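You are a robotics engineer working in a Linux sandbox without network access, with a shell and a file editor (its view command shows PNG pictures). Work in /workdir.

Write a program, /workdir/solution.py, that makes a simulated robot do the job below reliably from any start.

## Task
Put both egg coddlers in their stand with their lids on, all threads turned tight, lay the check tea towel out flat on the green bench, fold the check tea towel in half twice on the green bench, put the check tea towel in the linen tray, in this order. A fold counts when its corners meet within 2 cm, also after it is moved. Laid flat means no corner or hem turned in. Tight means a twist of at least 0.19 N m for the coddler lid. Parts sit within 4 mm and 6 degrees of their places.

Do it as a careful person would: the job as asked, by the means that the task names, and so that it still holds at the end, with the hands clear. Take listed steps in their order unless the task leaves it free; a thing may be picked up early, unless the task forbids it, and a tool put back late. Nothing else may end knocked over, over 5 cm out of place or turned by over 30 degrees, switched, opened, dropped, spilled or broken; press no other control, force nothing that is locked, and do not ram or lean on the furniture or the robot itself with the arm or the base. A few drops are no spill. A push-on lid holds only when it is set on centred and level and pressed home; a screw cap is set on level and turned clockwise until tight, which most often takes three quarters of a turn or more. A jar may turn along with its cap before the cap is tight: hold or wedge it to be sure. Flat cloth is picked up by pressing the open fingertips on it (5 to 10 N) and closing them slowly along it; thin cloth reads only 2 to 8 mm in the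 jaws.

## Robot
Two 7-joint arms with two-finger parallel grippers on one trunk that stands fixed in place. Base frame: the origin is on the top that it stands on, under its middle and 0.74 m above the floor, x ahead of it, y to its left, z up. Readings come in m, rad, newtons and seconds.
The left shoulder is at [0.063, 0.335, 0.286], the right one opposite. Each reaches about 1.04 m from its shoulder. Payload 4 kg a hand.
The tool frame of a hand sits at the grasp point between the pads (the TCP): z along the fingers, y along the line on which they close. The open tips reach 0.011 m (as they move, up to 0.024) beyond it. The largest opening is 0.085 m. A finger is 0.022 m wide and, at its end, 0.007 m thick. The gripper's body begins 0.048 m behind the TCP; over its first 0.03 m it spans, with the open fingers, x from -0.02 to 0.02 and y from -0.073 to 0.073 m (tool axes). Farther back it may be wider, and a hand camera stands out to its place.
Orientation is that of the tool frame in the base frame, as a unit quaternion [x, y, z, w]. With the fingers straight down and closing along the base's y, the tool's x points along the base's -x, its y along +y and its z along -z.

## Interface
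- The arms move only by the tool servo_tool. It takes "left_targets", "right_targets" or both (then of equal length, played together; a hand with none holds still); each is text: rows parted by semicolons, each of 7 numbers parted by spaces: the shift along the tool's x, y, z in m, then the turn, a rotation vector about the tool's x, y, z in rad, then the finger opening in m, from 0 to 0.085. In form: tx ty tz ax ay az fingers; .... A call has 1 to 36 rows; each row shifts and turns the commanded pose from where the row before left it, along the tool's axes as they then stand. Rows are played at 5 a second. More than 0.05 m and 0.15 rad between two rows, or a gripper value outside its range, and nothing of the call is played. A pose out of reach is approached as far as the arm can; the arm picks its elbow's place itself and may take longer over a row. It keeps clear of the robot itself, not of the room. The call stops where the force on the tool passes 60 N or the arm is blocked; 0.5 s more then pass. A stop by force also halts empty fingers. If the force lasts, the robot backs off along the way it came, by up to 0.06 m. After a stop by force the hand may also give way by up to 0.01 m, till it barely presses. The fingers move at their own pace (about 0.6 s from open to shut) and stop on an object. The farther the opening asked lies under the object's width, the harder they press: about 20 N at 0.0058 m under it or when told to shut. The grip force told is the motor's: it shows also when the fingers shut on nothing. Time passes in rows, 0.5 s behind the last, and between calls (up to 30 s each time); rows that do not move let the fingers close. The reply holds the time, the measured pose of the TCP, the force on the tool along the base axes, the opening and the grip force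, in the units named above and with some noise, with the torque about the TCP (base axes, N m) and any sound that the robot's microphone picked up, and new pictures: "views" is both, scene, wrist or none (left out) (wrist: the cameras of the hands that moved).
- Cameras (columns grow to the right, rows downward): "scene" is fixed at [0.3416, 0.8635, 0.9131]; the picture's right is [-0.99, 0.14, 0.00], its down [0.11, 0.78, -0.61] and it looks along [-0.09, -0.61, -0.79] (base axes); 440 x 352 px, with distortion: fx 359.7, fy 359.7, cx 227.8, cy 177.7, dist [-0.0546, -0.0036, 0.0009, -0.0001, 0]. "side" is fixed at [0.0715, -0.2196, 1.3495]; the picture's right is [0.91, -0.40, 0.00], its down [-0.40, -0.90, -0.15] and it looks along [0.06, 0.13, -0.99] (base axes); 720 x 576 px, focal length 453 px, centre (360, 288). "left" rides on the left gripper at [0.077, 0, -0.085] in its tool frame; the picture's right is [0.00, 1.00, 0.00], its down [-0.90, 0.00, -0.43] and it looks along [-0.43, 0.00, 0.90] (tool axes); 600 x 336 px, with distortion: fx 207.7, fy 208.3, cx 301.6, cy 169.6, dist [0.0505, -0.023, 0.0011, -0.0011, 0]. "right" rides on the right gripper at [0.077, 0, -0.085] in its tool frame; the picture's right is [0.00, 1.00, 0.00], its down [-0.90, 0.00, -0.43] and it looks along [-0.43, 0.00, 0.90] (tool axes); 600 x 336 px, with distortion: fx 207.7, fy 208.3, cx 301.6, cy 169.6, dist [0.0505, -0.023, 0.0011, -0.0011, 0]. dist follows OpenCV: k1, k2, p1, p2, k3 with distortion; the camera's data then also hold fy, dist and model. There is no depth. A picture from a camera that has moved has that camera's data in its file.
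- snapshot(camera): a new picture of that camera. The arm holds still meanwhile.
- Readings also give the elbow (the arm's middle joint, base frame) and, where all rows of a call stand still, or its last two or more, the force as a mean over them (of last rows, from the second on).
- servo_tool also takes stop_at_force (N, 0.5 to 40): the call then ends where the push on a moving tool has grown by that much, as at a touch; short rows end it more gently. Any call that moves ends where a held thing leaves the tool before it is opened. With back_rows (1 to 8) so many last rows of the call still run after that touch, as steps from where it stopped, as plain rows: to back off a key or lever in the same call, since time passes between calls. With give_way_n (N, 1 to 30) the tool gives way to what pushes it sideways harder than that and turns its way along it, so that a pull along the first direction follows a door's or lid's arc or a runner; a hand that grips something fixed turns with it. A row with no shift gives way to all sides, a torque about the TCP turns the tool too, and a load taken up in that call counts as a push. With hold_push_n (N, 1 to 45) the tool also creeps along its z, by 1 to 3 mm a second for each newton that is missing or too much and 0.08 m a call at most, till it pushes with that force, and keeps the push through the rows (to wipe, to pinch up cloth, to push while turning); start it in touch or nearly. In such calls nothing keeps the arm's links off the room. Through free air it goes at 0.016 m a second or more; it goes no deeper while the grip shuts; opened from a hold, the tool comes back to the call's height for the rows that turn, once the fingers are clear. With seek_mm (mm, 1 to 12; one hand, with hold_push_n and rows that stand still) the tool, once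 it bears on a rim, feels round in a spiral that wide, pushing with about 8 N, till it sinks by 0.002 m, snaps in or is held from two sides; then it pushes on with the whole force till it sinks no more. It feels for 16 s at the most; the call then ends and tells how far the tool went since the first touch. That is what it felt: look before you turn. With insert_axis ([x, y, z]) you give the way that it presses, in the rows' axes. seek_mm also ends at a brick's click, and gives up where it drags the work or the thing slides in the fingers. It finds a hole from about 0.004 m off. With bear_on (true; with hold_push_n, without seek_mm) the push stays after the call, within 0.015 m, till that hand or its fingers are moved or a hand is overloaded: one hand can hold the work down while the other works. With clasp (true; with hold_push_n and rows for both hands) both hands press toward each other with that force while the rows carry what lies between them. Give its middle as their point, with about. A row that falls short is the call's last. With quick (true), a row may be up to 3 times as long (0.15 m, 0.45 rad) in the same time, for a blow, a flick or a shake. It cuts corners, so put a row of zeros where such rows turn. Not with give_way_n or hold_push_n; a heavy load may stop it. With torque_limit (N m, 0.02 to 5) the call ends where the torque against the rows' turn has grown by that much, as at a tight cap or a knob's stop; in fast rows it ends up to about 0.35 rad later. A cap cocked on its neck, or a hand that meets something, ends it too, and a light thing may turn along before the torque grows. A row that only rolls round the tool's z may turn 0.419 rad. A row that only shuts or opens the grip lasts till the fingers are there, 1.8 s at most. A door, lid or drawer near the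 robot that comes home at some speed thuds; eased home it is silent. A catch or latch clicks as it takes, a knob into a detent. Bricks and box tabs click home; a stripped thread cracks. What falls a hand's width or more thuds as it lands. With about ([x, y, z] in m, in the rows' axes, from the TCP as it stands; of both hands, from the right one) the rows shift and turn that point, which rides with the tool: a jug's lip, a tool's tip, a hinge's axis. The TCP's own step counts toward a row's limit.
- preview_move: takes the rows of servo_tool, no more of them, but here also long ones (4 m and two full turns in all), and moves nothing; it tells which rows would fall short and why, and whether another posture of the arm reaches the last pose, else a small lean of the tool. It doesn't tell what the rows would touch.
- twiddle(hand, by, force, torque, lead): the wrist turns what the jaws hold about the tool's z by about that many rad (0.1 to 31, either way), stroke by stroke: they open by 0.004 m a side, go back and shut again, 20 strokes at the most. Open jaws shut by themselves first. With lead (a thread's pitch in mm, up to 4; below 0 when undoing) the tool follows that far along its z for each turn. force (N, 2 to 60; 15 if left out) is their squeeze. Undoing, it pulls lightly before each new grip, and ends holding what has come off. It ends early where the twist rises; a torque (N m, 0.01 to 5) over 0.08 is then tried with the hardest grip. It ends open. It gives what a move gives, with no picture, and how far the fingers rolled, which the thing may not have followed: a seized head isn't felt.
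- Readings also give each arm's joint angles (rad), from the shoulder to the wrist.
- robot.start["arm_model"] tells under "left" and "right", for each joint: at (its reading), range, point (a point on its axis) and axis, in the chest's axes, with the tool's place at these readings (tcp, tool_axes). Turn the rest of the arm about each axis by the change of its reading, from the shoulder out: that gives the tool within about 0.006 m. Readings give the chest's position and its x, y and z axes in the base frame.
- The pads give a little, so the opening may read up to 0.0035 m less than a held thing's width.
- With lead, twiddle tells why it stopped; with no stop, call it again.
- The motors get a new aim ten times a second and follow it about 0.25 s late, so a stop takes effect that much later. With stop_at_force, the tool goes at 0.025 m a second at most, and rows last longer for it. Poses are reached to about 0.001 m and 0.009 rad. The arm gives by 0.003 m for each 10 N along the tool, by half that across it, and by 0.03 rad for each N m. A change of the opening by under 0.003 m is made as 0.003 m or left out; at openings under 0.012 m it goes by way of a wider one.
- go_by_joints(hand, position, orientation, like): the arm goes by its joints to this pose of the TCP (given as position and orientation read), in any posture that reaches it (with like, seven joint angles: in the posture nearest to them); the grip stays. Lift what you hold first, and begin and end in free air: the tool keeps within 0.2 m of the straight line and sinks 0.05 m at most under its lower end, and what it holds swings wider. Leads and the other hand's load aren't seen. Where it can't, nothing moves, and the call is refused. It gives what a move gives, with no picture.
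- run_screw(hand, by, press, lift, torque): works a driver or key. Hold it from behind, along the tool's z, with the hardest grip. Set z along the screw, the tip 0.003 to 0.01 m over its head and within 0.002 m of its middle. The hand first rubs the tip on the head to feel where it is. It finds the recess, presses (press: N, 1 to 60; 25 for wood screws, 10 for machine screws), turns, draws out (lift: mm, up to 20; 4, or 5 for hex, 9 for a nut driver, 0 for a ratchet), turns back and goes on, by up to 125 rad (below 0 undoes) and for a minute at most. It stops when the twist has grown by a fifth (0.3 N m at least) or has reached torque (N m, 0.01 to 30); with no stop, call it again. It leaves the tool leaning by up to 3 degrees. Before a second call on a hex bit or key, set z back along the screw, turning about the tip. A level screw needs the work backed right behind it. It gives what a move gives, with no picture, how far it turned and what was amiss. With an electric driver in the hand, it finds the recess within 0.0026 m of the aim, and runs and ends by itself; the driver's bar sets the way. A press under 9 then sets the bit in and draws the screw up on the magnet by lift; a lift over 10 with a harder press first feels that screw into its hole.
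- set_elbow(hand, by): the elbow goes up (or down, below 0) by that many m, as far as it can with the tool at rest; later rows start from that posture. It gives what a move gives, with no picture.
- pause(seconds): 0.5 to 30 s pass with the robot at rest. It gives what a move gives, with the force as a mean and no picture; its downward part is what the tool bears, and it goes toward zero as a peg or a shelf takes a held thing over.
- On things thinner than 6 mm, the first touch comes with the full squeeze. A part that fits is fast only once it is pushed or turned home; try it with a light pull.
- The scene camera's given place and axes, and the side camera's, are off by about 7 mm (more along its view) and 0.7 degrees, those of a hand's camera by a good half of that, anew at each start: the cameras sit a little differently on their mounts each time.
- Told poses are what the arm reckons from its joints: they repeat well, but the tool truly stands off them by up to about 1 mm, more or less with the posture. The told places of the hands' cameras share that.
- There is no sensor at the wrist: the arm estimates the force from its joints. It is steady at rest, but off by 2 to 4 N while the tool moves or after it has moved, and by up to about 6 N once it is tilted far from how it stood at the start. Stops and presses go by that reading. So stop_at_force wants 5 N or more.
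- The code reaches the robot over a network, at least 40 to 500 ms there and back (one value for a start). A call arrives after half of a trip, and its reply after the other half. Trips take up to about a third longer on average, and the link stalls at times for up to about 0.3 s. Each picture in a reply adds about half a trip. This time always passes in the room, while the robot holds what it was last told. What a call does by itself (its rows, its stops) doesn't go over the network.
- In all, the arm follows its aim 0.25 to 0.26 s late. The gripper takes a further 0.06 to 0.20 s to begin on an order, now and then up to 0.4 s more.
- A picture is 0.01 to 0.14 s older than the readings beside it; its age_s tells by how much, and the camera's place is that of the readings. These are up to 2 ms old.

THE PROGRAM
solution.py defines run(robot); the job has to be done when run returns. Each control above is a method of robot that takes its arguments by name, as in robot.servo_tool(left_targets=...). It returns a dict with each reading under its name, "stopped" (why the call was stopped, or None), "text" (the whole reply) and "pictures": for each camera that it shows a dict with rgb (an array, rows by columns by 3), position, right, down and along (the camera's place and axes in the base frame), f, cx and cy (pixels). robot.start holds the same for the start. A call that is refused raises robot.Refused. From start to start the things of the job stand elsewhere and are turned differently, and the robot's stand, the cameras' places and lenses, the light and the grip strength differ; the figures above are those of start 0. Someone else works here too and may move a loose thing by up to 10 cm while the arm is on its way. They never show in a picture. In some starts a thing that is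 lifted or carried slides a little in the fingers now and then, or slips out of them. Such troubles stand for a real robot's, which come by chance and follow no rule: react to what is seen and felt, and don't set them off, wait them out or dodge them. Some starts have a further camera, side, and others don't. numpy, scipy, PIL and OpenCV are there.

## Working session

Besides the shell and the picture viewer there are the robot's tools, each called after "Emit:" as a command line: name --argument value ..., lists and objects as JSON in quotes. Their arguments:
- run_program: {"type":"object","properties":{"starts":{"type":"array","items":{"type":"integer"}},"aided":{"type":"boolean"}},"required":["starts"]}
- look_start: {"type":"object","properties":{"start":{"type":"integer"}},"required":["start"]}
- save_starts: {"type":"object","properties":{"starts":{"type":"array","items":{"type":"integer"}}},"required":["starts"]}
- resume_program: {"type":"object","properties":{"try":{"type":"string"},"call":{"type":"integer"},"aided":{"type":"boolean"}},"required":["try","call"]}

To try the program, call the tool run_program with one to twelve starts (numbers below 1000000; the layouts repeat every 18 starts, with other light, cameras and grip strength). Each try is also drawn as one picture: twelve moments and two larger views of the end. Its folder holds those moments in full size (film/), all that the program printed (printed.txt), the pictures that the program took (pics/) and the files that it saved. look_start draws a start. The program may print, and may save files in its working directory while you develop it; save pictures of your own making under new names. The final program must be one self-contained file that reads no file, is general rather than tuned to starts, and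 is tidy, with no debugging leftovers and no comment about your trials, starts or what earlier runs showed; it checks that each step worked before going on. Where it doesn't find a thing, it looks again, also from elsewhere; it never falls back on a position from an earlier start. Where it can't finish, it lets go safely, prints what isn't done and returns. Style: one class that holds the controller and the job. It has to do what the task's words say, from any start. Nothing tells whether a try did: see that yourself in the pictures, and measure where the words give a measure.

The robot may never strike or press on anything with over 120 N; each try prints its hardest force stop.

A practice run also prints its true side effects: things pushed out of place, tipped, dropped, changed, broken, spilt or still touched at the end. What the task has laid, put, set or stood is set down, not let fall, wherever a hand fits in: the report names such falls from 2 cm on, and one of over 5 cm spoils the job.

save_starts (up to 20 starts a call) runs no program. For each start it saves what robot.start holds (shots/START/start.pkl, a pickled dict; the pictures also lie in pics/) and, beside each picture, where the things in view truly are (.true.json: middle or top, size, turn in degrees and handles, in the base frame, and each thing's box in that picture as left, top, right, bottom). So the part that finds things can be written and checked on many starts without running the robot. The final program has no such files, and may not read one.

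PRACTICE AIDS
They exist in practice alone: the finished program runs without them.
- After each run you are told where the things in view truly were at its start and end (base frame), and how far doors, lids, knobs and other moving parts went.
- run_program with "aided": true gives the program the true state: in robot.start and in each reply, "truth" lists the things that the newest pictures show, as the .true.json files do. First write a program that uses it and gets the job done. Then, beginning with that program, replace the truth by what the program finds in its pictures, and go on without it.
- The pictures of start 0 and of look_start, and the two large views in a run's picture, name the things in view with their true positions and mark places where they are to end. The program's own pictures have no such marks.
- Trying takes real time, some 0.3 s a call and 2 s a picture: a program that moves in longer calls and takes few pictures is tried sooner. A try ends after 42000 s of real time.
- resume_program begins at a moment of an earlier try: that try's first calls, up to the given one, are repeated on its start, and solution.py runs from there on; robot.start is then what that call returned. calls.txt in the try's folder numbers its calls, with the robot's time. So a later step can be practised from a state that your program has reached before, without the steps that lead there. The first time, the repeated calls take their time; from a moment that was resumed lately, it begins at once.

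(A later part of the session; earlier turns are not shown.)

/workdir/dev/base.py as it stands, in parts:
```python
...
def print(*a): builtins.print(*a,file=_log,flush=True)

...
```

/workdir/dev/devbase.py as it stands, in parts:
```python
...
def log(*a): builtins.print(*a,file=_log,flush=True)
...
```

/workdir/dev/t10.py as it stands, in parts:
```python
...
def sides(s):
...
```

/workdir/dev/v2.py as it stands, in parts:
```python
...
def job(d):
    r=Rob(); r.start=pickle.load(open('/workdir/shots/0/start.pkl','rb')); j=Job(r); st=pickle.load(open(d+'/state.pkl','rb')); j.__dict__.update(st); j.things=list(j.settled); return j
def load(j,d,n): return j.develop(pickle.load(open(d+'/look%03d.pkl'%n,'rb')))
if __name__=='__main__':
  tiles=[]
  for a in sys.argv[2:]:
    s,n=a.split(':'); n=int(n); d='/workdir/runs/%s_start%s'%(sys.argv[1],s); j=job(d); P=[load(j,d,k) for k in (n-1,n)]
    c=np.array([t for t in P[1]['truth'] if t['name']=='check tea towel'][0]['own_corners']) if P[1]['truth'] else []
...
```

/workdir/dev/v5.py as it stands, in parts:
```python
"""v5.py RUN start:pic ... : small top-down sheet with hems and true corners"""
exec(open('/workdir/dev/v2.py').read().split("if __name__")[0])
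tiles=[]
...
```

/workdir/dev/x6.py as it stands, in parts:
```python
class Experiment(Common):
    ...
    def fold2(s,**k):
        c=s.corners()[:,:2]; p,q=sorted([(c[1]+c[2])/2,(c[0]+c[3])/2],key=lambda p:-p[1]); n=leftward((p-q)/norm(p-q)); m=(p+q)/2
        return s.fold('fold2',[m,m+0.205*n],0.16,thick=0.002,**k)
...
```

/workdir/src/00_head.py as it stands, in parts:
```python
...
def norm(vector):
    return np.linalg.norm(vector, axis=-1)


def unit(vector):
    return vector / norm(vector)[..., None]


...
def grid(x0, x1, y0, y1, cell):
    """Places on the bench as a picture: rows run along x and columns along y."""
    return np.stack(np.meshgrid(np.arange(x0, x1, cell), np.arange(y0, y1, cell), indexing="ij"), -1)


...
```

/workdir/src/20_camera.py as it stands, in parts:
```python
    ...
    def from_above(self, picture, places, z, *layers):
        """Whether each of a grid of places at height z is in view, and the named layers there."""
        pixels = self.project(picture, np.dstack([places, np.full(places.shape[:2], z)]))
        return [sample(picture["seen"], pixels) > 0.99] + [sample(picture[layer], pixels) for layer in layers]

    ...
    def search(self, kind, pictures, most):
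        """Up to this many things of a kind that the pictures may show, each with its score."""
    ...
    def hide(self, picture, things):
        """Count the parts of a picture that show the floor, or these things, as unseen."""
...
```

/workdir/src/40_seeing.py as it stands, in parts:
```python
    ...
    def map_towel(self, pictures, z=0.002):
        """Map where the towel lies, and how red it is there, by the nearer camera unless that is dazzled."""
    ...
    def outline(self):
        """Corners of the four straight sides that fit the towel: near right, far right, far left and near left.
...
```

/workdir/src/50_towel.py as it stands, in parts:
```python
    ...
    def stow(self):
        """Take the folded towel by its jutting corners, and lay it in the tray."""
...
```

View /workdir/view/a.png

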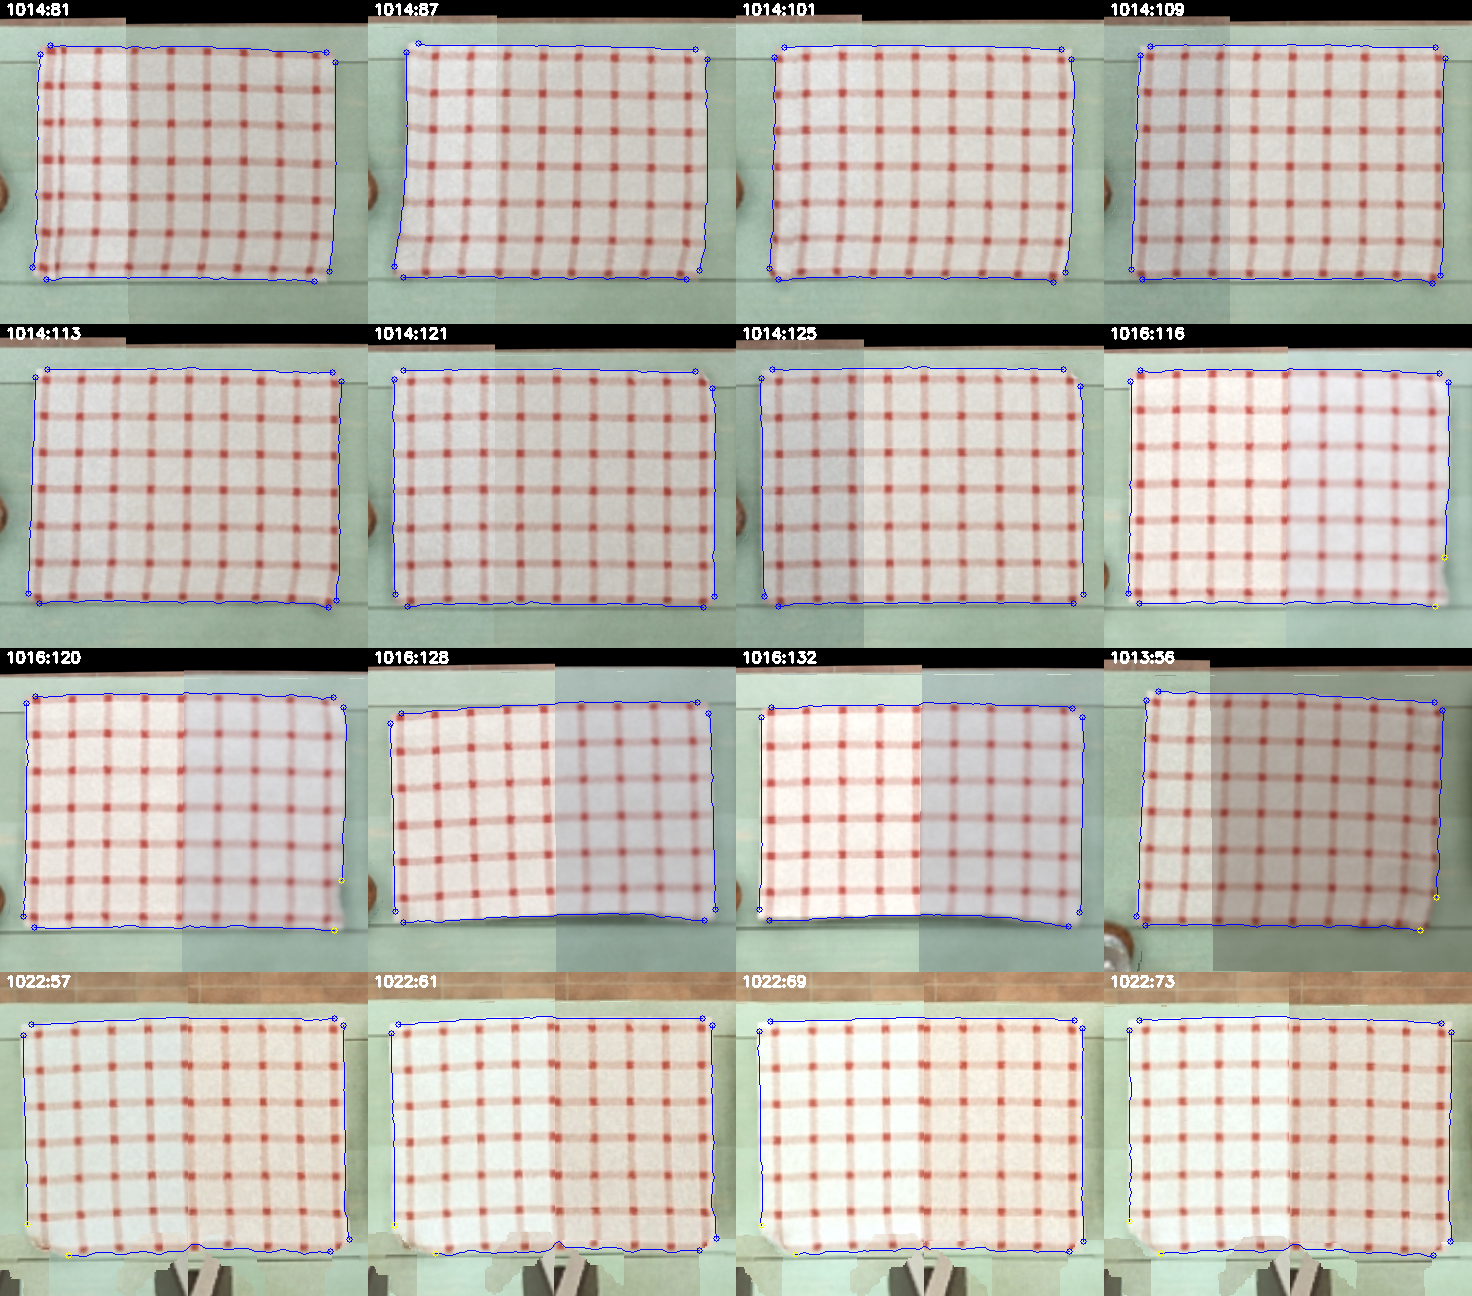

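```bash
cd /workdir && for a in 1009:58 1014:60 1016:56; do s=${a%:*}; n=${a#*:}; echo == $a; awk "/VIEW pics $n /{f=1} f{print; c++} c>17{exit}" runs/040_start$s/log.txt | cut -c1-190 | grep -v "plans\|unwind"; done; python3 dev/v2.py 040 1009:58 1014:60 1016:56 1009:61 1014:63 1016:59
```

```text
== 1009:58
[315] 744s VIEW pics 58 
   sides [-0.0029 -0.0008 -0.0029  0.0012] stray 0.0036
  ACT fold2
   sides: off 0.0001 skew 0.305
[318] 760s under [ 0.38  -0.207  0.086 -2.845 -0.002 -0.002] 0.0420 F[ 2. -0. -1.] [ 0.57  -0.166  0.002  0.109 -0.7    1.212] 0.0500 F[1. 3. 1.]
[320] 765s nipped [ 0.38  -0.207  0.086 -2.845 -0.002 -0.002] 0.0420 F[ 1. -0. -2.] [ 0.562 -0.177  0.016  0.292  0.004  1.205] 0.0025 F[-0.  4. -0.]
   nip pic 59 
[323] 771s pressed [ 0.384 -0.214  0.026 -2.85  -0.002 -0.107] 0.0080 F[ 3. -4. 12.] [ 0.562 -0.177  0.016  0.292  0.004  1.205] 0.0025 F[-2.  4. -0.]
[326] 778s turned over [ 0.294  0.06   0.039 -2.842 -0.044  0.301] 0.0020 F[ 2. -2.  2.] [ 0.476  0.097  0.038  0.293 -0.053 -0.303] 0.0025 F[-0.  1.  2.]
[331] 793s VIEW pics 61 
   sides [-0.0008 -0.147  -0.0008 -0.1733] stray 0.0088
   sides [-0.0008  0.01   -0.0008 -0.0163] stray 0.0088
   sides: meet -0.0212 0.0080 0.19
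[334] 795s VIEW pics 63 
   sides [-0.0985 -0.2655 -0.0985 -0.2901] stray 0.0101
   hems [(18, 0, 0), (13, 0, 1)]
   sides: ACT hem 18 c0 [ 0.3438 -0.0687] [ 0.5101 -0.0339] in
== 1014:60
[318] 769s VIEW pics 60 
   sides [-0.0021  0.0014 -0.0021  0.0018] stray 0.0036
  ACT fold2
   sides: off 0.0001 skew 0.310
[322] 785s under [ 0.427 -0.244  0.085 -2.836  0.002 -0.   ] 0.0420 F[-1. -2. -1.] [ 0.619 -0.201  0.003  0.106 -0.696  1.204] 0.0505 F[-3. -0.  2.]
[324] 790s nipped [ 0.427 -0.244  0.085 -2.836  0.002 -0.   ] 0.0420 F[-1. -2. -1.] [ 0.61  -0.213  0.017  0.311 -0.004  1.198] 0.0027 F[-4. -2.  3.]
   nip pic 61 
[328] 798s pressed [ 0.432 -0.251  0.026 -2.83  -0.003 -0.097] 0.0027 F[ 4. -5. 12.] [ 0.609 -0.213  0.017  0.311 -0.004  1.198] 0.0027 F[-7. -3.  3.]
[331] 805s turned over [ 0.342  0.022  0.039 -2.831 -0.052  0.307] 0.0027 F[ 6. -1.  1.] [ 0.523  0.064  0.038  0.309 -0.052 -0.303] 0.0027 F[-5. -4.  2.]
  [333] TEXT ['left hand out of reach, approached as far as the arm can: row 5 (row 5: the arm would meet the other arm; short by 0.011 m and 0.0 rad)']
  [334] TEXT ['left hand out of reach, approached as far as the arm can: row 1 (row 1: the arm would meet the other arm; short by 0.015 m and 0.017 rad)']
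[340] 832s VIEW pics 63 
   sides [-0.0005 -0.1546 -0.0005 -0.1984] stray 0.0073
   sides [-0.0005  0.0024 -0.0005 -0.0414] stray 0.0073
[343] 836s VIEW pics 65 
== 1016:56
[302] 674s VIEW pics 56 
   sides [-0.0022  0.0019 -0.0022 -0.0008] stray 0.0059
  ACT fold2
   sides: off -0.0060 skew 0.279
[305] 689s under [ 0.423 -0.172  0.086 -2.859  0.003  0.004] 0.0416 F[ 0.  0. -0.] [ 0.619 -0.135  0.003  0.101 -0.699  1.201] 0.0500 F[ 0. -3.  4.]
[307] 694s nipped [ 0.423 -0.172  0.086 -2.859  0.003  0.004] 0.0416 F[ 0.  0. -0.] [ 0.605 -0.146  0.016  0.279 -0.003  1.199] 0.0029 F[-1. -3.  5.]
   nip pic 57 
[310] 701s pressed [ 0.424 -0.18   0.026 -2.867 -0.009 -0.108] 0.0076 F[ 0. -3. 12.] [ 0.605 -0.146  0.016  0.279 -0.003  1.199] 0.0029 F[-1. -3.  5.]
[313] 707s turned over [ 0.341  0.095  0.039 -2.855 -0.097  0.3  ] 0.0020 F[1. 1. 0.] [ 0.523  0.131  0.038  0.28   0.049 -0.256] 0.0029 F[-0. -0.  2.]
[318] 716s VIEW pics 59 
   sides [-0.0023 -0.15   -0.0023 -0.1659] stray 0.0065
   sides [-0.0023  0.007  -0.0023 -0.0089] stray 0.0065
   sides: meet -0.0175 0.0062 0.33
[322] 722s VIEW pics 61 
   sides [-0.0996 -0.2682 -0.0996 -0.2818] stray 0.0101
   hems [(21, 1, 1), (15, 1, 1), (13, 0, 1)]
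```

View /workdir/view/a.png

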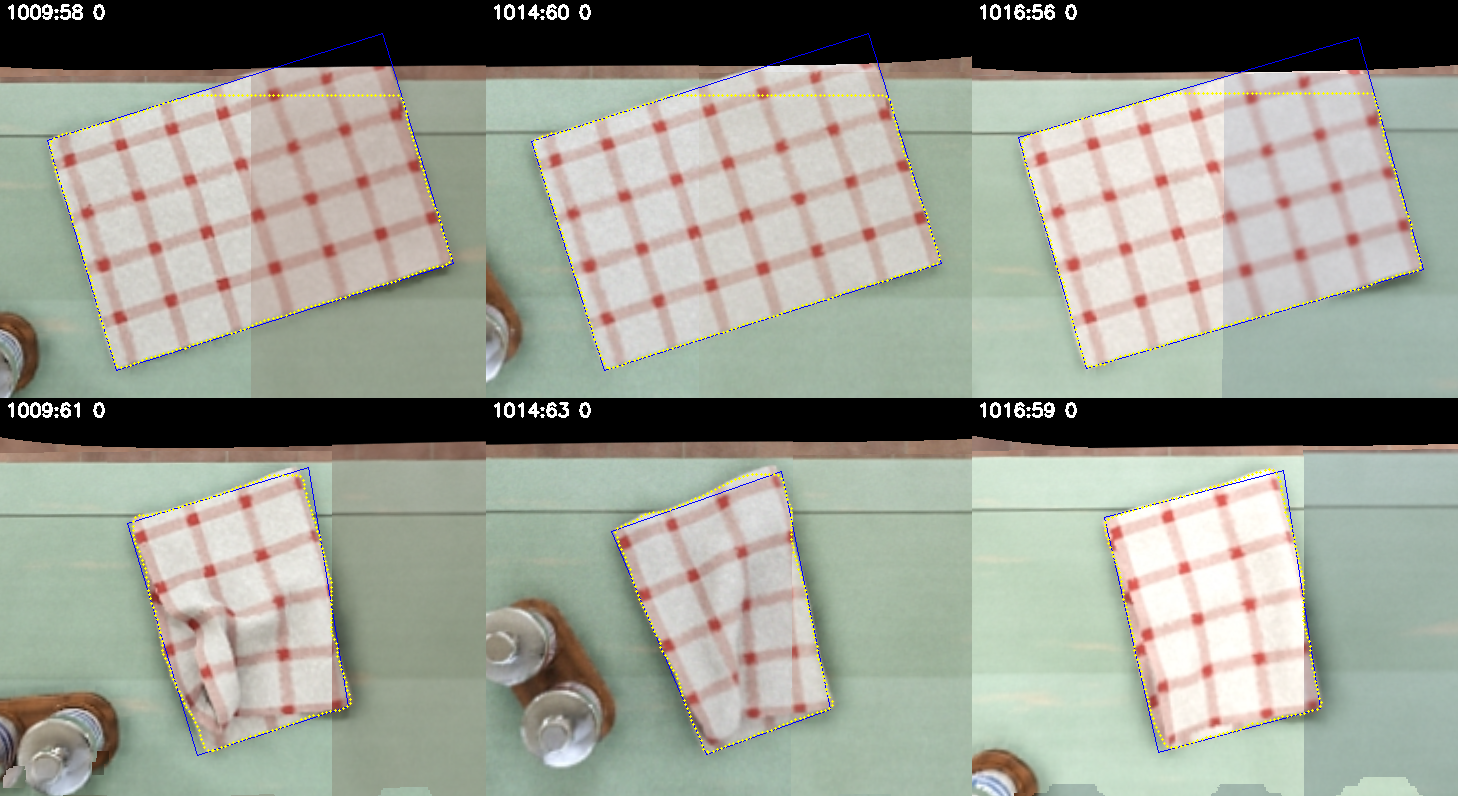

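```bash
cd /workdir && cat > dev/f4.py <<'EOF'
"""fold2 attempts: left gap when pressed / turned over, outcome"""
import re,glob,sys,numpy as np
R=[]
for run in sys.argv[1:]:
  for d in sorted(glob.glob('/workdir/runs/%s_start*'%run)):
    t=open(d+'/log.txt').read()
    for m in re.finditer(r'ACT fold2(.*?)turned over (\[.*?\]) (\S+) F(.*?)\n(.*?)ACT (\S+)',t,re.S):
        if 'ACT fold' in m[1]: continue
        p=re.findall(r'pressed (\[.*?\]) (\S+) F\[(.*?)\]',m[1])[-1]; meet=re.search(r'meet (.*)',m[5])
        pose=np.array(p[0][1:-1].split(),float)
        R.append((float(p[1]),'%s %.1f>%.1f z%.0f t%.2f F%s %s %s'%(d.split('start')[1],1000*float(p[1]),1000*float(m[3]),1000*pose[2],pose[4],''.join(p[2].split()),'OK ' if m[6]=='stow' else 'BAD',meet[1] if meet else '')))
L=[r[1] for r in sorted(R)]
for i in range(0,len(L),2): print(''.join(x.ljust(66) for x in L[i:i+2]))
EOF
python3 dev/f4.py 037 038 039 040
```

```text
219 1.9>1.9 z26 t-0.00 F4.-6.12. OK                               259 1.9>1.9 z26 t-0.01 F1.-4.12. OK  -0.0062 -0.0012 0.34         
1009 2.0>2.0 z25 t-0.01 F1.-4.11. OK  -0.0125 0.0093 0.34         269 2.0>1.7 z26 t-0.00 F0.-3.12. OK  0.0013 0.0055 0.34           
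1013 2.3>2.3 z26 t-0.01 F1.-3.11. OK  -0.0025 0.0034 0.34         1016 2.3>2.3 z25 t-0.01 F3.-3.12. OK  0.0038 0.0121 0.31          
227 2.3>2.3 z26 t0.00 F3.-1.12. OK                                252 2.3>2.0 z26 t-0.01 F1.-2.13. OK  -0.0087 0.0072 0.35          
266 2.3>2.0 z26 t-0.01 F3.-3.13. BAD the other arm; short by 0.011 m and 0.0 rad)']266 2.3>2.3 z26 t-0.01 F3.-6.12. OK  -0.0025 -0.0035 0.30         
1010 2.4>2.4 z25 t-0.01 F1.-4.12. OK  -0.0037 0.0003 0.34         1021 2.4>2.1 z26 t-0.00 F4.-2.12. OK  -0.0050 -0.0036 0.33        
1025 2.4>2.4 z26 t-0.00 F2.-3.12. OK  0.0000 -0.0025 0.32         268 2.4>2.0 z26 t-0.00 F4.-0.15. OK  0.0025 0.0068 0.34           
1008 2.5>2.5 z24 t-0.01 F2.-4.12. OK  0.0050 -0.0048 0.32         217 2.5>2.5 z26 t0.00 F2.-2.12. OK                                
1012 2.6>1.9 z25 t-0.01 F4.-1.13. OK  0.0000 0.0005 0.36          263 2.6>2.6 z26 t0.00 F-1.-3.12. OK  -0.0025 0.0057 0.34          
1014 2.7>2.7 z26 t-0.00 F4.-5.12. BAD the other arm; short by 0.011 m and 0.0 rad)']226 2.7>1.9 z25 t-0.01 F3.-2.12. OK                               
233 2.7>2.3 z26 t-0.00 F1.-2.12. OK                               255 2.9>2.9 z26 t-0.01 F2.-3.12. OK  -0.0062 0.0022 0.34          
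225 3.1>3.1 z25 t-0.00 F0.-5.12. OK                               1023 3.2>2.9 z25 t-0.01 F1.-4.12. OK  0.0050 -0.0057 0.34         
258 3.2>2.7 z26 t-0.01 F5.-1.13. OK  0.0025 -0.0016 0.34          263 3.5>3.2 z26 t-0.01 F0.-2.12. BAD -0.0100 0.0142 0.33          
261 3.6>2.0 z25 t-0.00 F2.-4.12. OK  -0.0150 0.0073 0.34          216 4.4>2.0 z26 t-0.01 F3.-4.12. OK                               
262 4.7>2.1 z26 t-0.00 F0.-5.12. OK  -0.0013 0.0087 0.34          222 6.3>2.1 z25 t-0.00 F4.-4.13. OK  the other arm; short by 0.003 m and 0.0 rad)']
229 6.4>2.0 z24 t-0.00 F0.-3.12. OK                               1011 6.7>1.6 z27 t-0.00 F1.-4.12. OK  0.0025 -0.0102 0.34         
1016 7.6>2.0 z26 t-0.01 F0.-3.12. BAD -0.0175 0.0062 0.33         1009 8.0>2.0 z26 t-0.00 F3.-4.12. BAD -0.0212 0.0080 0.19         
```

```bash
cd /workdir && awk '$1+0>=329 && $1+0<=340' runs/040_start1014/calls.txt | cut -c1-420; grep -n -B1 -A6 "turned over" runs/040_start1014/log.txt | cut -c1-200 | head -12;  grep -c "other arm" runs/0{37,38,39,40}_start*/log.txt | grep -v ":0"; grep -h "other arm" runs/0{37,38,39,40}_start*/log.txt | cut -c1-200 | sed 's/out of reach, approached as far as the arm can//'
```

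```text
329 800.9 s servo_tool
330 802.6 s set_elbow
331 805.3 s servo_tool
332 808.0 s servo_tool
333 809.8 s servo_tool
334 811.5 s servo_tool
335 815.5 s servo_tool
336 825.0 s go_by_joints
337 828.8 s go_by_joints
338 831.8 s servo_tool
339 832.2 s snapshot
340 832.7 s snapshot
130-[328] 798s pressed [ 0.432 -0.251  0.026 -2.83  -0.003 -0.097] 0.0027 F[ 4. -5. 12.] [ 0.609 -0.213  0.017  0.311 -0.004  1.198] 0.0027 F[-7. -3.  3.]
131:[331] 805s turned over [ 0.342  0.022  0.039 -2.831 -0.052  0.307] 0.0027 F[ 6. -1.  1.] [ 0.523  0.064  0.038  0.309 -0.052 -0.303] 0.0027 F[-5. -4.  2.]
132-  [333] TEXT ['left hand out of reach, approached as far as the arm can: row 5 (row 5: the arm would meet the other arm; short by 0.011 m and 0.0 rad)']
133-  [334] TEXT ['left hand out of reach, approached as far as the arm can: row 1 (row 1: the arm would meet the other arm; short by 0.015 m and 0.017 rad)']
134-   unwind left
135-   unwind right
136-[340] 832s VIEW pics 63 
137-   sides [-0.0005 -0.1546 -0.0005 -0.1984] stray 0.0073
runs/037_start222/log.txt:2
runs/038_start237/log.txt:1
runs/039_start266/log.txt:5
runs/040_start1008/log.txt:1
runs/040_start1014/log.txt:2
  [362] TEXT ['left hand : row 1 (row 1: the arm would meet the other arm; short by 0.003 m and 0.0 rad)']
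  [363] TEXT ['left hand : row 1 (row 1: the arm would meet the other arm; short by 0.033 m and 0.0 rad)']
  [262] TEXT ['left hand : row 7 (row 7: the arm would meet the other arm; short by 0.021 m and 0.0 rad)']
  [310] TEXT ['left hand : row 9 (row 9: the arm would meet the other arm; short by 0.005 m and 0.035 rad)']
  [312] TEXT ['left hand : row 1 (row 1: the arm would meet the other arm; short by 0.011 m and 0.0 rad)']
  [313] TEXT ['left hand : row 1 (row 1: the arm would meet the other arm; short by 0.025 m and 0.0 rad)']
  [314] TEXT ['left hand : row 1 (row 1: the arm would meet the other arm; short by 0.013 m and 0.0 rad)']
  [315] TEXT ['left hand : row 1 (row 1: the arm would meet the other arm; short by 0.031 m and 0.0 rad)']
  [282] TEXT ['left hand : row 29 (row 29: the arm would meet the other arm; short by 0.006 m and 0.0 rad)']
  [333] TEXT ['left hand : row 5 (row 5: the arm would meet the other arm; short by 0.011 m and 0.0 rad)']
  [334] TEXT ['left hand : row 1 (row 1: the arm would meet the other arm; short by 0.015 m and 0.017 rad)']
```

```bash
cd /workdir && python3 dev/v5.py 040 1022:49 1022:51 1022:53 1022:55 1022:63 1022:65 1022:75 1022:77 1022:79 1022:81 1022:83 1022:93 1022:95 1022:97 1022:99 1022:105; awk "/VIEW pics 97 /{f=1} f{print}" runs/040_start1022/log.txt | grep -v "room\|sides \[" | cut -c1-175 | head -24
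```

```text
[585] 1478s VIEW pics 97 
   hems [(35, 1, 1), (28, 0, 0), (26, 1, 0), (19, 0, 1)]
   sides: ACT hem 35 c2 [ 0.423  -0.1409] [0.432  0.1967] flipped
[589] 1488s pressed [ 0.402  0.189  0.026 -1.571  0.004  0.007] 0.0036 F[ 0.  2. 14.] [ 0.395 -0.135  0.026  1.54   0.001 -0.001] 0.0079 F[ 0.  1. 14.]
  [592] stopped: stopped in row 7 (right hand): the held thing left the tool; the commanded pose is now the measured one
[598] 1508s VIEW pics 99 
   hems []
  ACT shake
  [601] stopped: stopped in row 14 (left hand): the held thing left the tool; the commanded pose is now the measured one
[601] 1518s pressed [ 0.313  0.263  0.027  2.172 -0.005  0.009] 0.0036 F[1. 2. 3.] [ 0.402  0.14   0.03  -0.963 -0.057  0.011] 0.0094 F[-0.  0.  3.]
[608] 1529s VIEW pics 101 
   hems []
  ACT shake
[611] 1540s pressed [ 0.319  0.266  0.027  2.213 -0.004 -0.   ] 0.0022 F[-1.  2. 12.] [ 0.409  0.148  0.028 -0.932 -0.053  0.003] 0.0043 F[-3. -1. 14.]
[619] 1564s VIEW pics 103 
   hems []
  ACT shake
[623] 1580s pressed [ 0.34   0.3    0.026  1.906  0.002 -0.006] 0.0011 F[ 0.  3. 12.] [ 0.409  0.111  0.027  1.909  0.008 -0.014] 0.0086 F[ 2.  1. 13.]
[629] 1594s VIEW pics 105 
   hems []
  ACT shake
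[633] 1610s pressed [ 0.338  0.3    0.027  1.945 -0.007 -0.005] 0.0025 F[ 3.  2. 13.] [ 0.412  0.113  0.03   1.938  0.011 -0.009] 0.0036 F[ 0.  2. 13.]
  [636] stopped: stopped in row 10 (left hand): the force on the tool changed by as much as was asked; the commanded pose now l
[636] 1619s hang [ 0.326  0.181  0.451  1.568  0.    -0.003] 0.0025 F[ 0. -2. -2.] [ 0.327 -0.098  0.454  1.568  0.001  0.004] 0.0025 F[1. 5. 0.]
```

View /workdir/view/a.png

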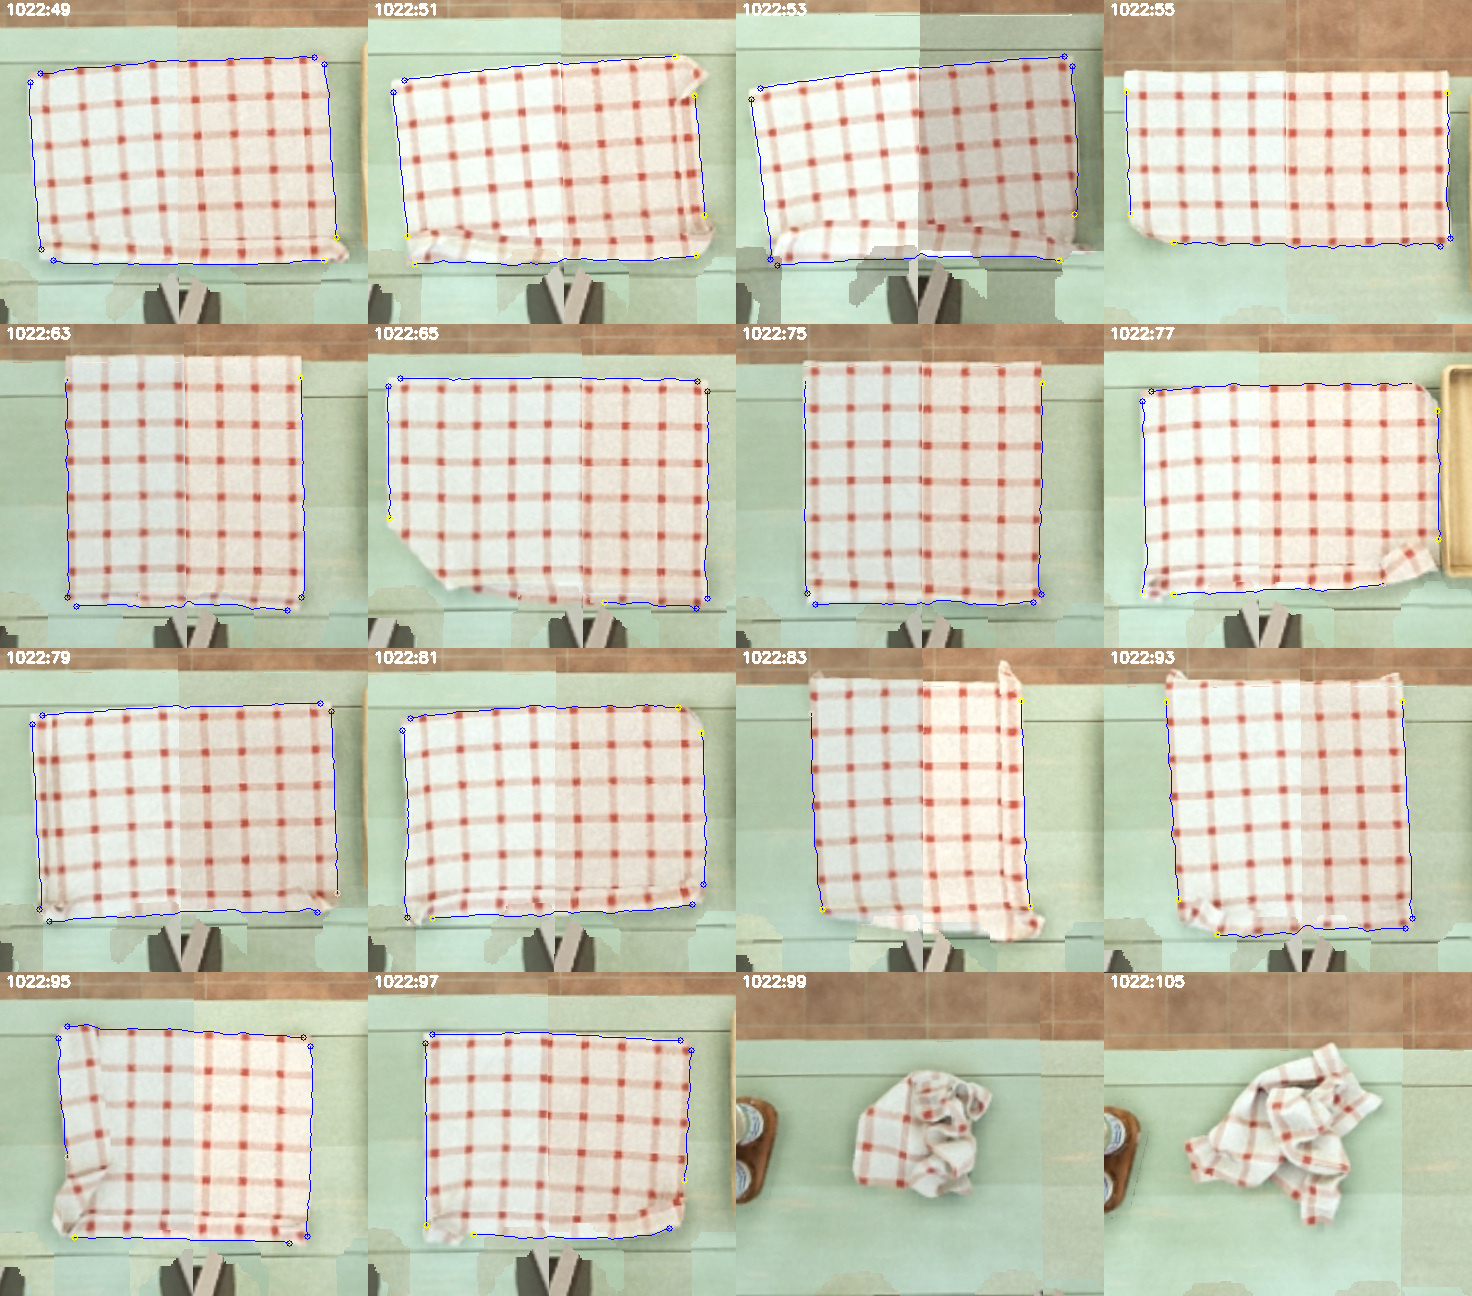

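```bash
cd /workdir && cat > dev/v6.py <<'EOF'
"""v6.py RUN start:pic:corner ... : raw crops round a corner (0 near right,1 far right,2 far left,3 near left) from both cameras"""
exec(open('/workdir/dev/v2.py').read().split("if __name__")[0])
tiles=[]
for a in sys.argv[2:]:
    s,n,k=a.split(':'); n=int(n); d='/workdir/runs/%s_start%s'%(sys.argv[1],s); j=job(d); P=[load(j,d,i) for i in (n-1,n)]
    for p in P: j.hide(p,j.settled)
    j.map_towel(P); o=j.outline(); c=o[int(k)]+.03*unit(o.mean(0)-o[int(k)]); pl=grid(c[0]-.055,c[0]+.055,c[1]-.055,c[1]+.055,.0006)[:180,:180]
    im=np.vstack([j.from_above(p,pl,.003,'rgb')[1][::-1,::-1] for p in P]).copy(); cv2.putText(im,a,(3,14),0,.5,(0,0,0),1); tiles.append(im)
while len(tiles)%8: tiles.append(0*tiles[0])
cv2.imwrite('/workdir/view/a.png',np.vstack([np.hstack(tiles[i:i+8]) for i in range(0,len(tiles),8)])[:,:,::-1])
EOF
python3 dev/v6.py 040 1022:55:3 1022:57:3 1022:61:3 1022:69:3 1022:73:3 1014:121:1 1014:125:1 1016:120:0
```

```text
(no output)
```

View /workdir/view/a.png

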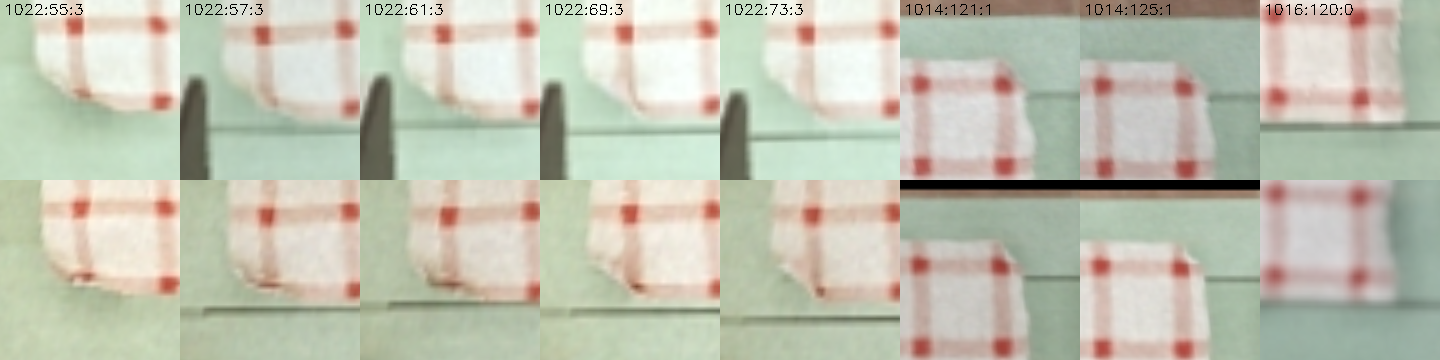

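```bash
cd /workdir && awk "/VIEW pics 82 /{f=1} f{print} /VIEW pics 92/{exit}" runs/040_start1016/log.txt | cut -c1-185 | grep -v "unwind"; python3 dev/v2.py 040 1016:82 1016:84 1016:90
```

```text
[465] 1124s VIEW pics 82 
   sides [ 0.0008 -0.1404  0.0008 -0.1471] stray 0.0113
   sides [0.0008 0.0166 0.0008 0.0099] stray 0.0113
   sides: meet 0.0038 0.0121 0.31
  ACT stow
   sides: off -0.0682 skew 0.315
  ACT drag
[469] 1138s pressed [ 0.55   0.142  0.026 -0.01   0.007 -0.156] 0.0000 F[-4.  0. 20.] [ 0.549  0.029  0.027 -0.004  0.006  0.16 ] 0.0000 F[-6. -2. 20.]
[473] 1142s VIEW pics 84 
   sides: off -0.0000 skew 0.024
[476] 1144s VIEW pics 86 
   tray [ 0.4207 -0.4093] 0.1  []
[479] 1157s under [ 0.605  0.162  0.076 -0.447  0.049 -1.205] 0.0304 F[-1.  1. -2.] [ 0.62   0.016  0.003  0.097 -0.692  1.19 ] 0.0500 F[-0. -3.  3.]
[481] 1161s nipped [ 0.605  0.162  0.076 -0.447  0.051 -1.205] 0.0304 F[-1.  1. -2.] [ 0.606  0.006  0.016  0.455 -0.006  1.204] 0.0052 F[-1. -2.  4.]
   nip pic 87 
[484] 1169s under [ 0.619  0.152  0.004 -0.103 -0.65  -1.196] 0.0504 F[-1.  2. -4.] [ 0.606  0.006  0.016  0.455 -0.006  1.204] 0.0052 F[-1. -1.  4.]
[486] 1173s nipped [ 0.605  0.162  0.017 -0.45   0.049 -1.208] 0.0023 F[-2.  0.  1.] [ 0.606  0.006  0.016  0.455 -0.006  1.204] 0.0052 F[-1. -2.  4.]
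   nip pic 88 
[488] 1177s lifted [ 0.489  0.151  0.264 -0.446 -0.001 -0.6  ] 0.0023 F[-0. -0. -2.] [ 0.488  0.015  0.265  0.444 -0.001  0.606] 0.0049 F[1. 0. 0.]
[490] 1187s laid [ 0.511 -0.338  0.047 -0.464  0.206 -0.599] 0.0023 F[-2. -3. -1.] [ 0.517 -0.479  0.048  0.441  0.001  0.599] 0.0049 F[-2.  2.  2.]
   before release 
[496] 1200s VIEW pics 90 
   tray [ 0.4206 -0.4092] -0.0  []
[498] 1200s VIEW pics 92 
```

View /workdir/view/a.png

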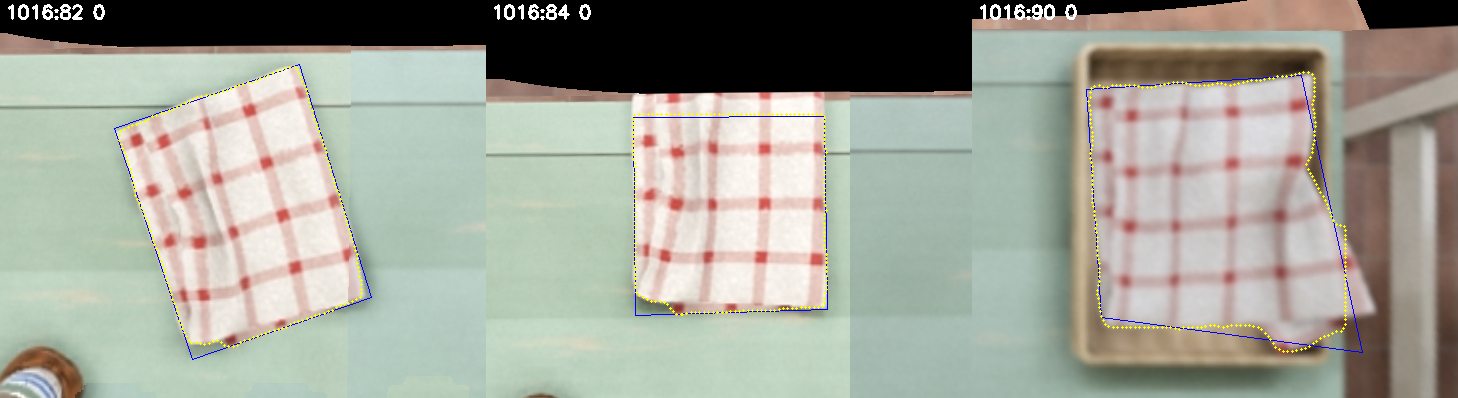

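```bash
cd /workdir && cat > dev/f5.py <<'EOF'
"""stows: width excess before, meet, nip gaps, outcome"""
import re,glob,sys,json,itertools,numpy as np
def spread(s):
    c=np.array(json.loads(s)); return int(max(np.linalg.norm(a-b) for a,b in itertools.combinations(c,2)))
R=[]
for run in sys.argv[1:]:
  for d in sorted(glob.glob('/workdir/runs/%s_start*'%run)):
    t=open(d+'/log.txt').read()
    for m in re.finditer(r'VIEW pics (\d+) ?(\[\[.*?\]\])?[^\n]*\n   sides[^\n]*\n   sides \[([^\n]*?)\] stray (\S+)\n(   sides: meet ([^\n]*)\n)?  ACT stow(.*?)lifted \[.*?\] (\S+) F\[.*?\] \[.*?\] (\S+) F(.*?)VIEW pics \d+ ?(\[\[.*?\]\])?(.*?)(ACT \w+|END)',t,re.S):
        e=np.array(m[3].split(),float)*1000
        R.append('%s w%+.0f,%+.0f %s gaps %.1f %.1f true %s>%s %s'%(d.split('start')[1],e[1],e[3],(m[6] or '').replace('0.0','').replace('0.','.'),1000*float(m[8]),1000*float(m[9]),m[2] and spread(m[2]),m[11] and spread(m[11]),m[13][-5:]))
for i in range(0,len(R),2): print(''.join(x.replace('true None>None','').ljust(66) for x in R[i:i+2]))
EOF
python3 dev/f5.py 037 038 039 040
```

```text
Traceback (most recent call last):
  File "/workdir/dev/f5.py", line 11, in <module>
    R.append('%s w%+.0f,%+.0f %s gaps %.1f %.1f true %s>%s %s'%(d.split('start')[1],e[1],e[3],(m[6] or '').replace('0.0','').replace('0.','.'),1000*float(m[8]),1000*float(m[9]),m[2] and spread(m[2]),m[11] and spread(m[11]),m[13][-5:]))
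                                                                                                                                                                                          ~~~~~~^^^^^^
  File "/workdir/dev/f5.py", line 4, in spread
    c=np.array(json.loads(s)); return int(max(np.linalg.norm(a-b) for a,b in itertools.combinations(c,2)))
               ~~~~~~~~~~^^^
json.decoder.JSONDecodeError: Extra data: line 1 column 49 (char 48)
```

```bash
cd /workdir && sed -i 's/(\\\[\\\[\.\*?\\\]\\\])/(\\[\\[[-0-9,\\[\\]]*\\]\\])/g' dev/f5.py && python3 dev/f5.py 037 038 039 040
```

```text
216 w+1,+1  gaps 4.0 10.0 true 14>16 END                          217 w-3,-3  gaps 3.1 4.5 true 42>43 END                           
219 w-0,+7  gaps 12.1 9.9 true 16>18 END                          222 w-5,-5  gaps 3.6 4.5 true 56>41 END                           
225 w-2,+1  gaps 3.9 4.7 true 17>19 END                           226 w-3,+2  gaps 4.1 5.9 true 26>22 END                           
227 w-2,-2  gaps 4.0 5.2 true 24>23 END                           229 w-2,-2  gaps 4.0 11.2 true 27>26 END                          
233 w+1,+1  gaps 3.9 5.1 true 14>16 END                           236 w-4,-3 025 -054 .33 gaps 4.1 4.8 true 8>9 END                 
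239 w+1,+3 013 045 .34 gaps 4.3 5.2 true 7>7 fetch                252 w+7,-4 -087 072 .35 gaps 4.3 4.7 true 16>15 END               
255 w+4,-4 -062 022 .34 gaps 3.8 5.1 true 13>13 END               258 w-7,+1 025 -016 .34 gaps 4.0 6.3 true 13>10 END               
259 w+1,-4 -062 -012 .34 gaps 4.0 5.3 true 10>6 END               261 w+5,-4 -150 073 .34 gaps 4.0 4.8 true 15>17 END               
262 w+3,+1 -013 087 .34 gaps 4.4 5.2 true 8>8 END                 263 w-6,+0 -025 057 .34 gaps 4.5 5.1 true 15>15 END               
266 w-3,-5 -025 -035 .30 gaps 4.3 5.3 true 12>10 END              268 w-1,+2 025 068 .34 gaps 4.4 4.8 true 11>9 END                 
269 w+4,-4 013 055 .34 gaps 4.5 4.8 true 14>15 END                1008 w-3,-0 050 -048 .32 gaps 4.5 4.5  END                        
1009 w+4,-5 -125 093 .34 gaps 4.5 5.5  END                        1010 w-0,+0 -037 003 .34 gaps 4.0 4.8  END                        
1011 w+3,-3 025 -102 .34 gaps 3.8 4.8  END                        1012 w+4,-0 000 005 .36 gaps 3.8 5.1  END                         
1013 w+1,-2 -025 034 .34 gaps 4.0 5.3  END                        1016 w+17,+10 038 121 .31 gaps 2.3 4.9  fetch                     
1021 w+1,-2 -050 -036 .33 gaps 3.8 4.9  END                       1023 w-2,+5 050 -057 .34 gaps 4.3 5.3  END                        
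1025 w-0,-0 000 -025 .32 gaps 3.6 3.6  END                        
```

```bash
cd /workdir && for a in 039_start266 039_start263; do grep -A9 "turned over" runs/$a/log.txt | grep -E "turned over|VIEW|meet" | head -3 | cut -c1-200; done; python3 - <<'EOF'
import cv2,pickle,numpy as np
t=[]
for d,n in (('040_start1014',61),('040_start1009',59),('040_start1016',57),('040_start1016',80),('040_start1012',46),('040_start1010',53)):
    im=pickle.load(open('/workdir/runs/%s/look%03d.pkl'%(d,n),'rb'))['rgb'][:,60:540].copy(); cv2.putText(im,d[9:]+':%d'%n,(5,20),0,.7,(255,255,0),2); t.append(im)
cv2.imwrite('/workdir/view/a.png',np.vstack([np.hstack(t[:3]),np.hstack(t[3:])])[:,:,::-1])
EOF
```

```text
[310] 708s turned over [ 0.246  0.114  0.042 -2.83  -0.076  0.046] 0.0020 F[ 2. -1. -0.] [ 0.428  0.166  0.039  0.316 -0.148 -0.153] 0.0023 F[ 0. -1.  3.]
  [312] TEXT ['left hand out of reach, approached as far as the arm can: row 1 (row 1: the arm would meet the other arm; short by 0.011 m and 0.0 rad)']
  [313] TEXT ['left hand out of reach, approached as far as the arm can: row 1 (row 1: the arm would meet the other arm; short by 0.025 m and 0.0 rad)']
[393] 1030s turned over [ 0.34   0.1    0.04  -2.847 -0.052  0.298] 0.0032 F[ 3.  1. -2.] [ 0.522  0.138  0.039  0.292  0.05  -0.253] 0.0029 F[-4. -0.  1.]
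[398] 1040s VIEW pics 70 [[518,160,2],[517,167,5],[513,166,6],[520,154,1]] open 0.26 top 0.027
   sides: meet -0.0100 0.0142 0.33
```

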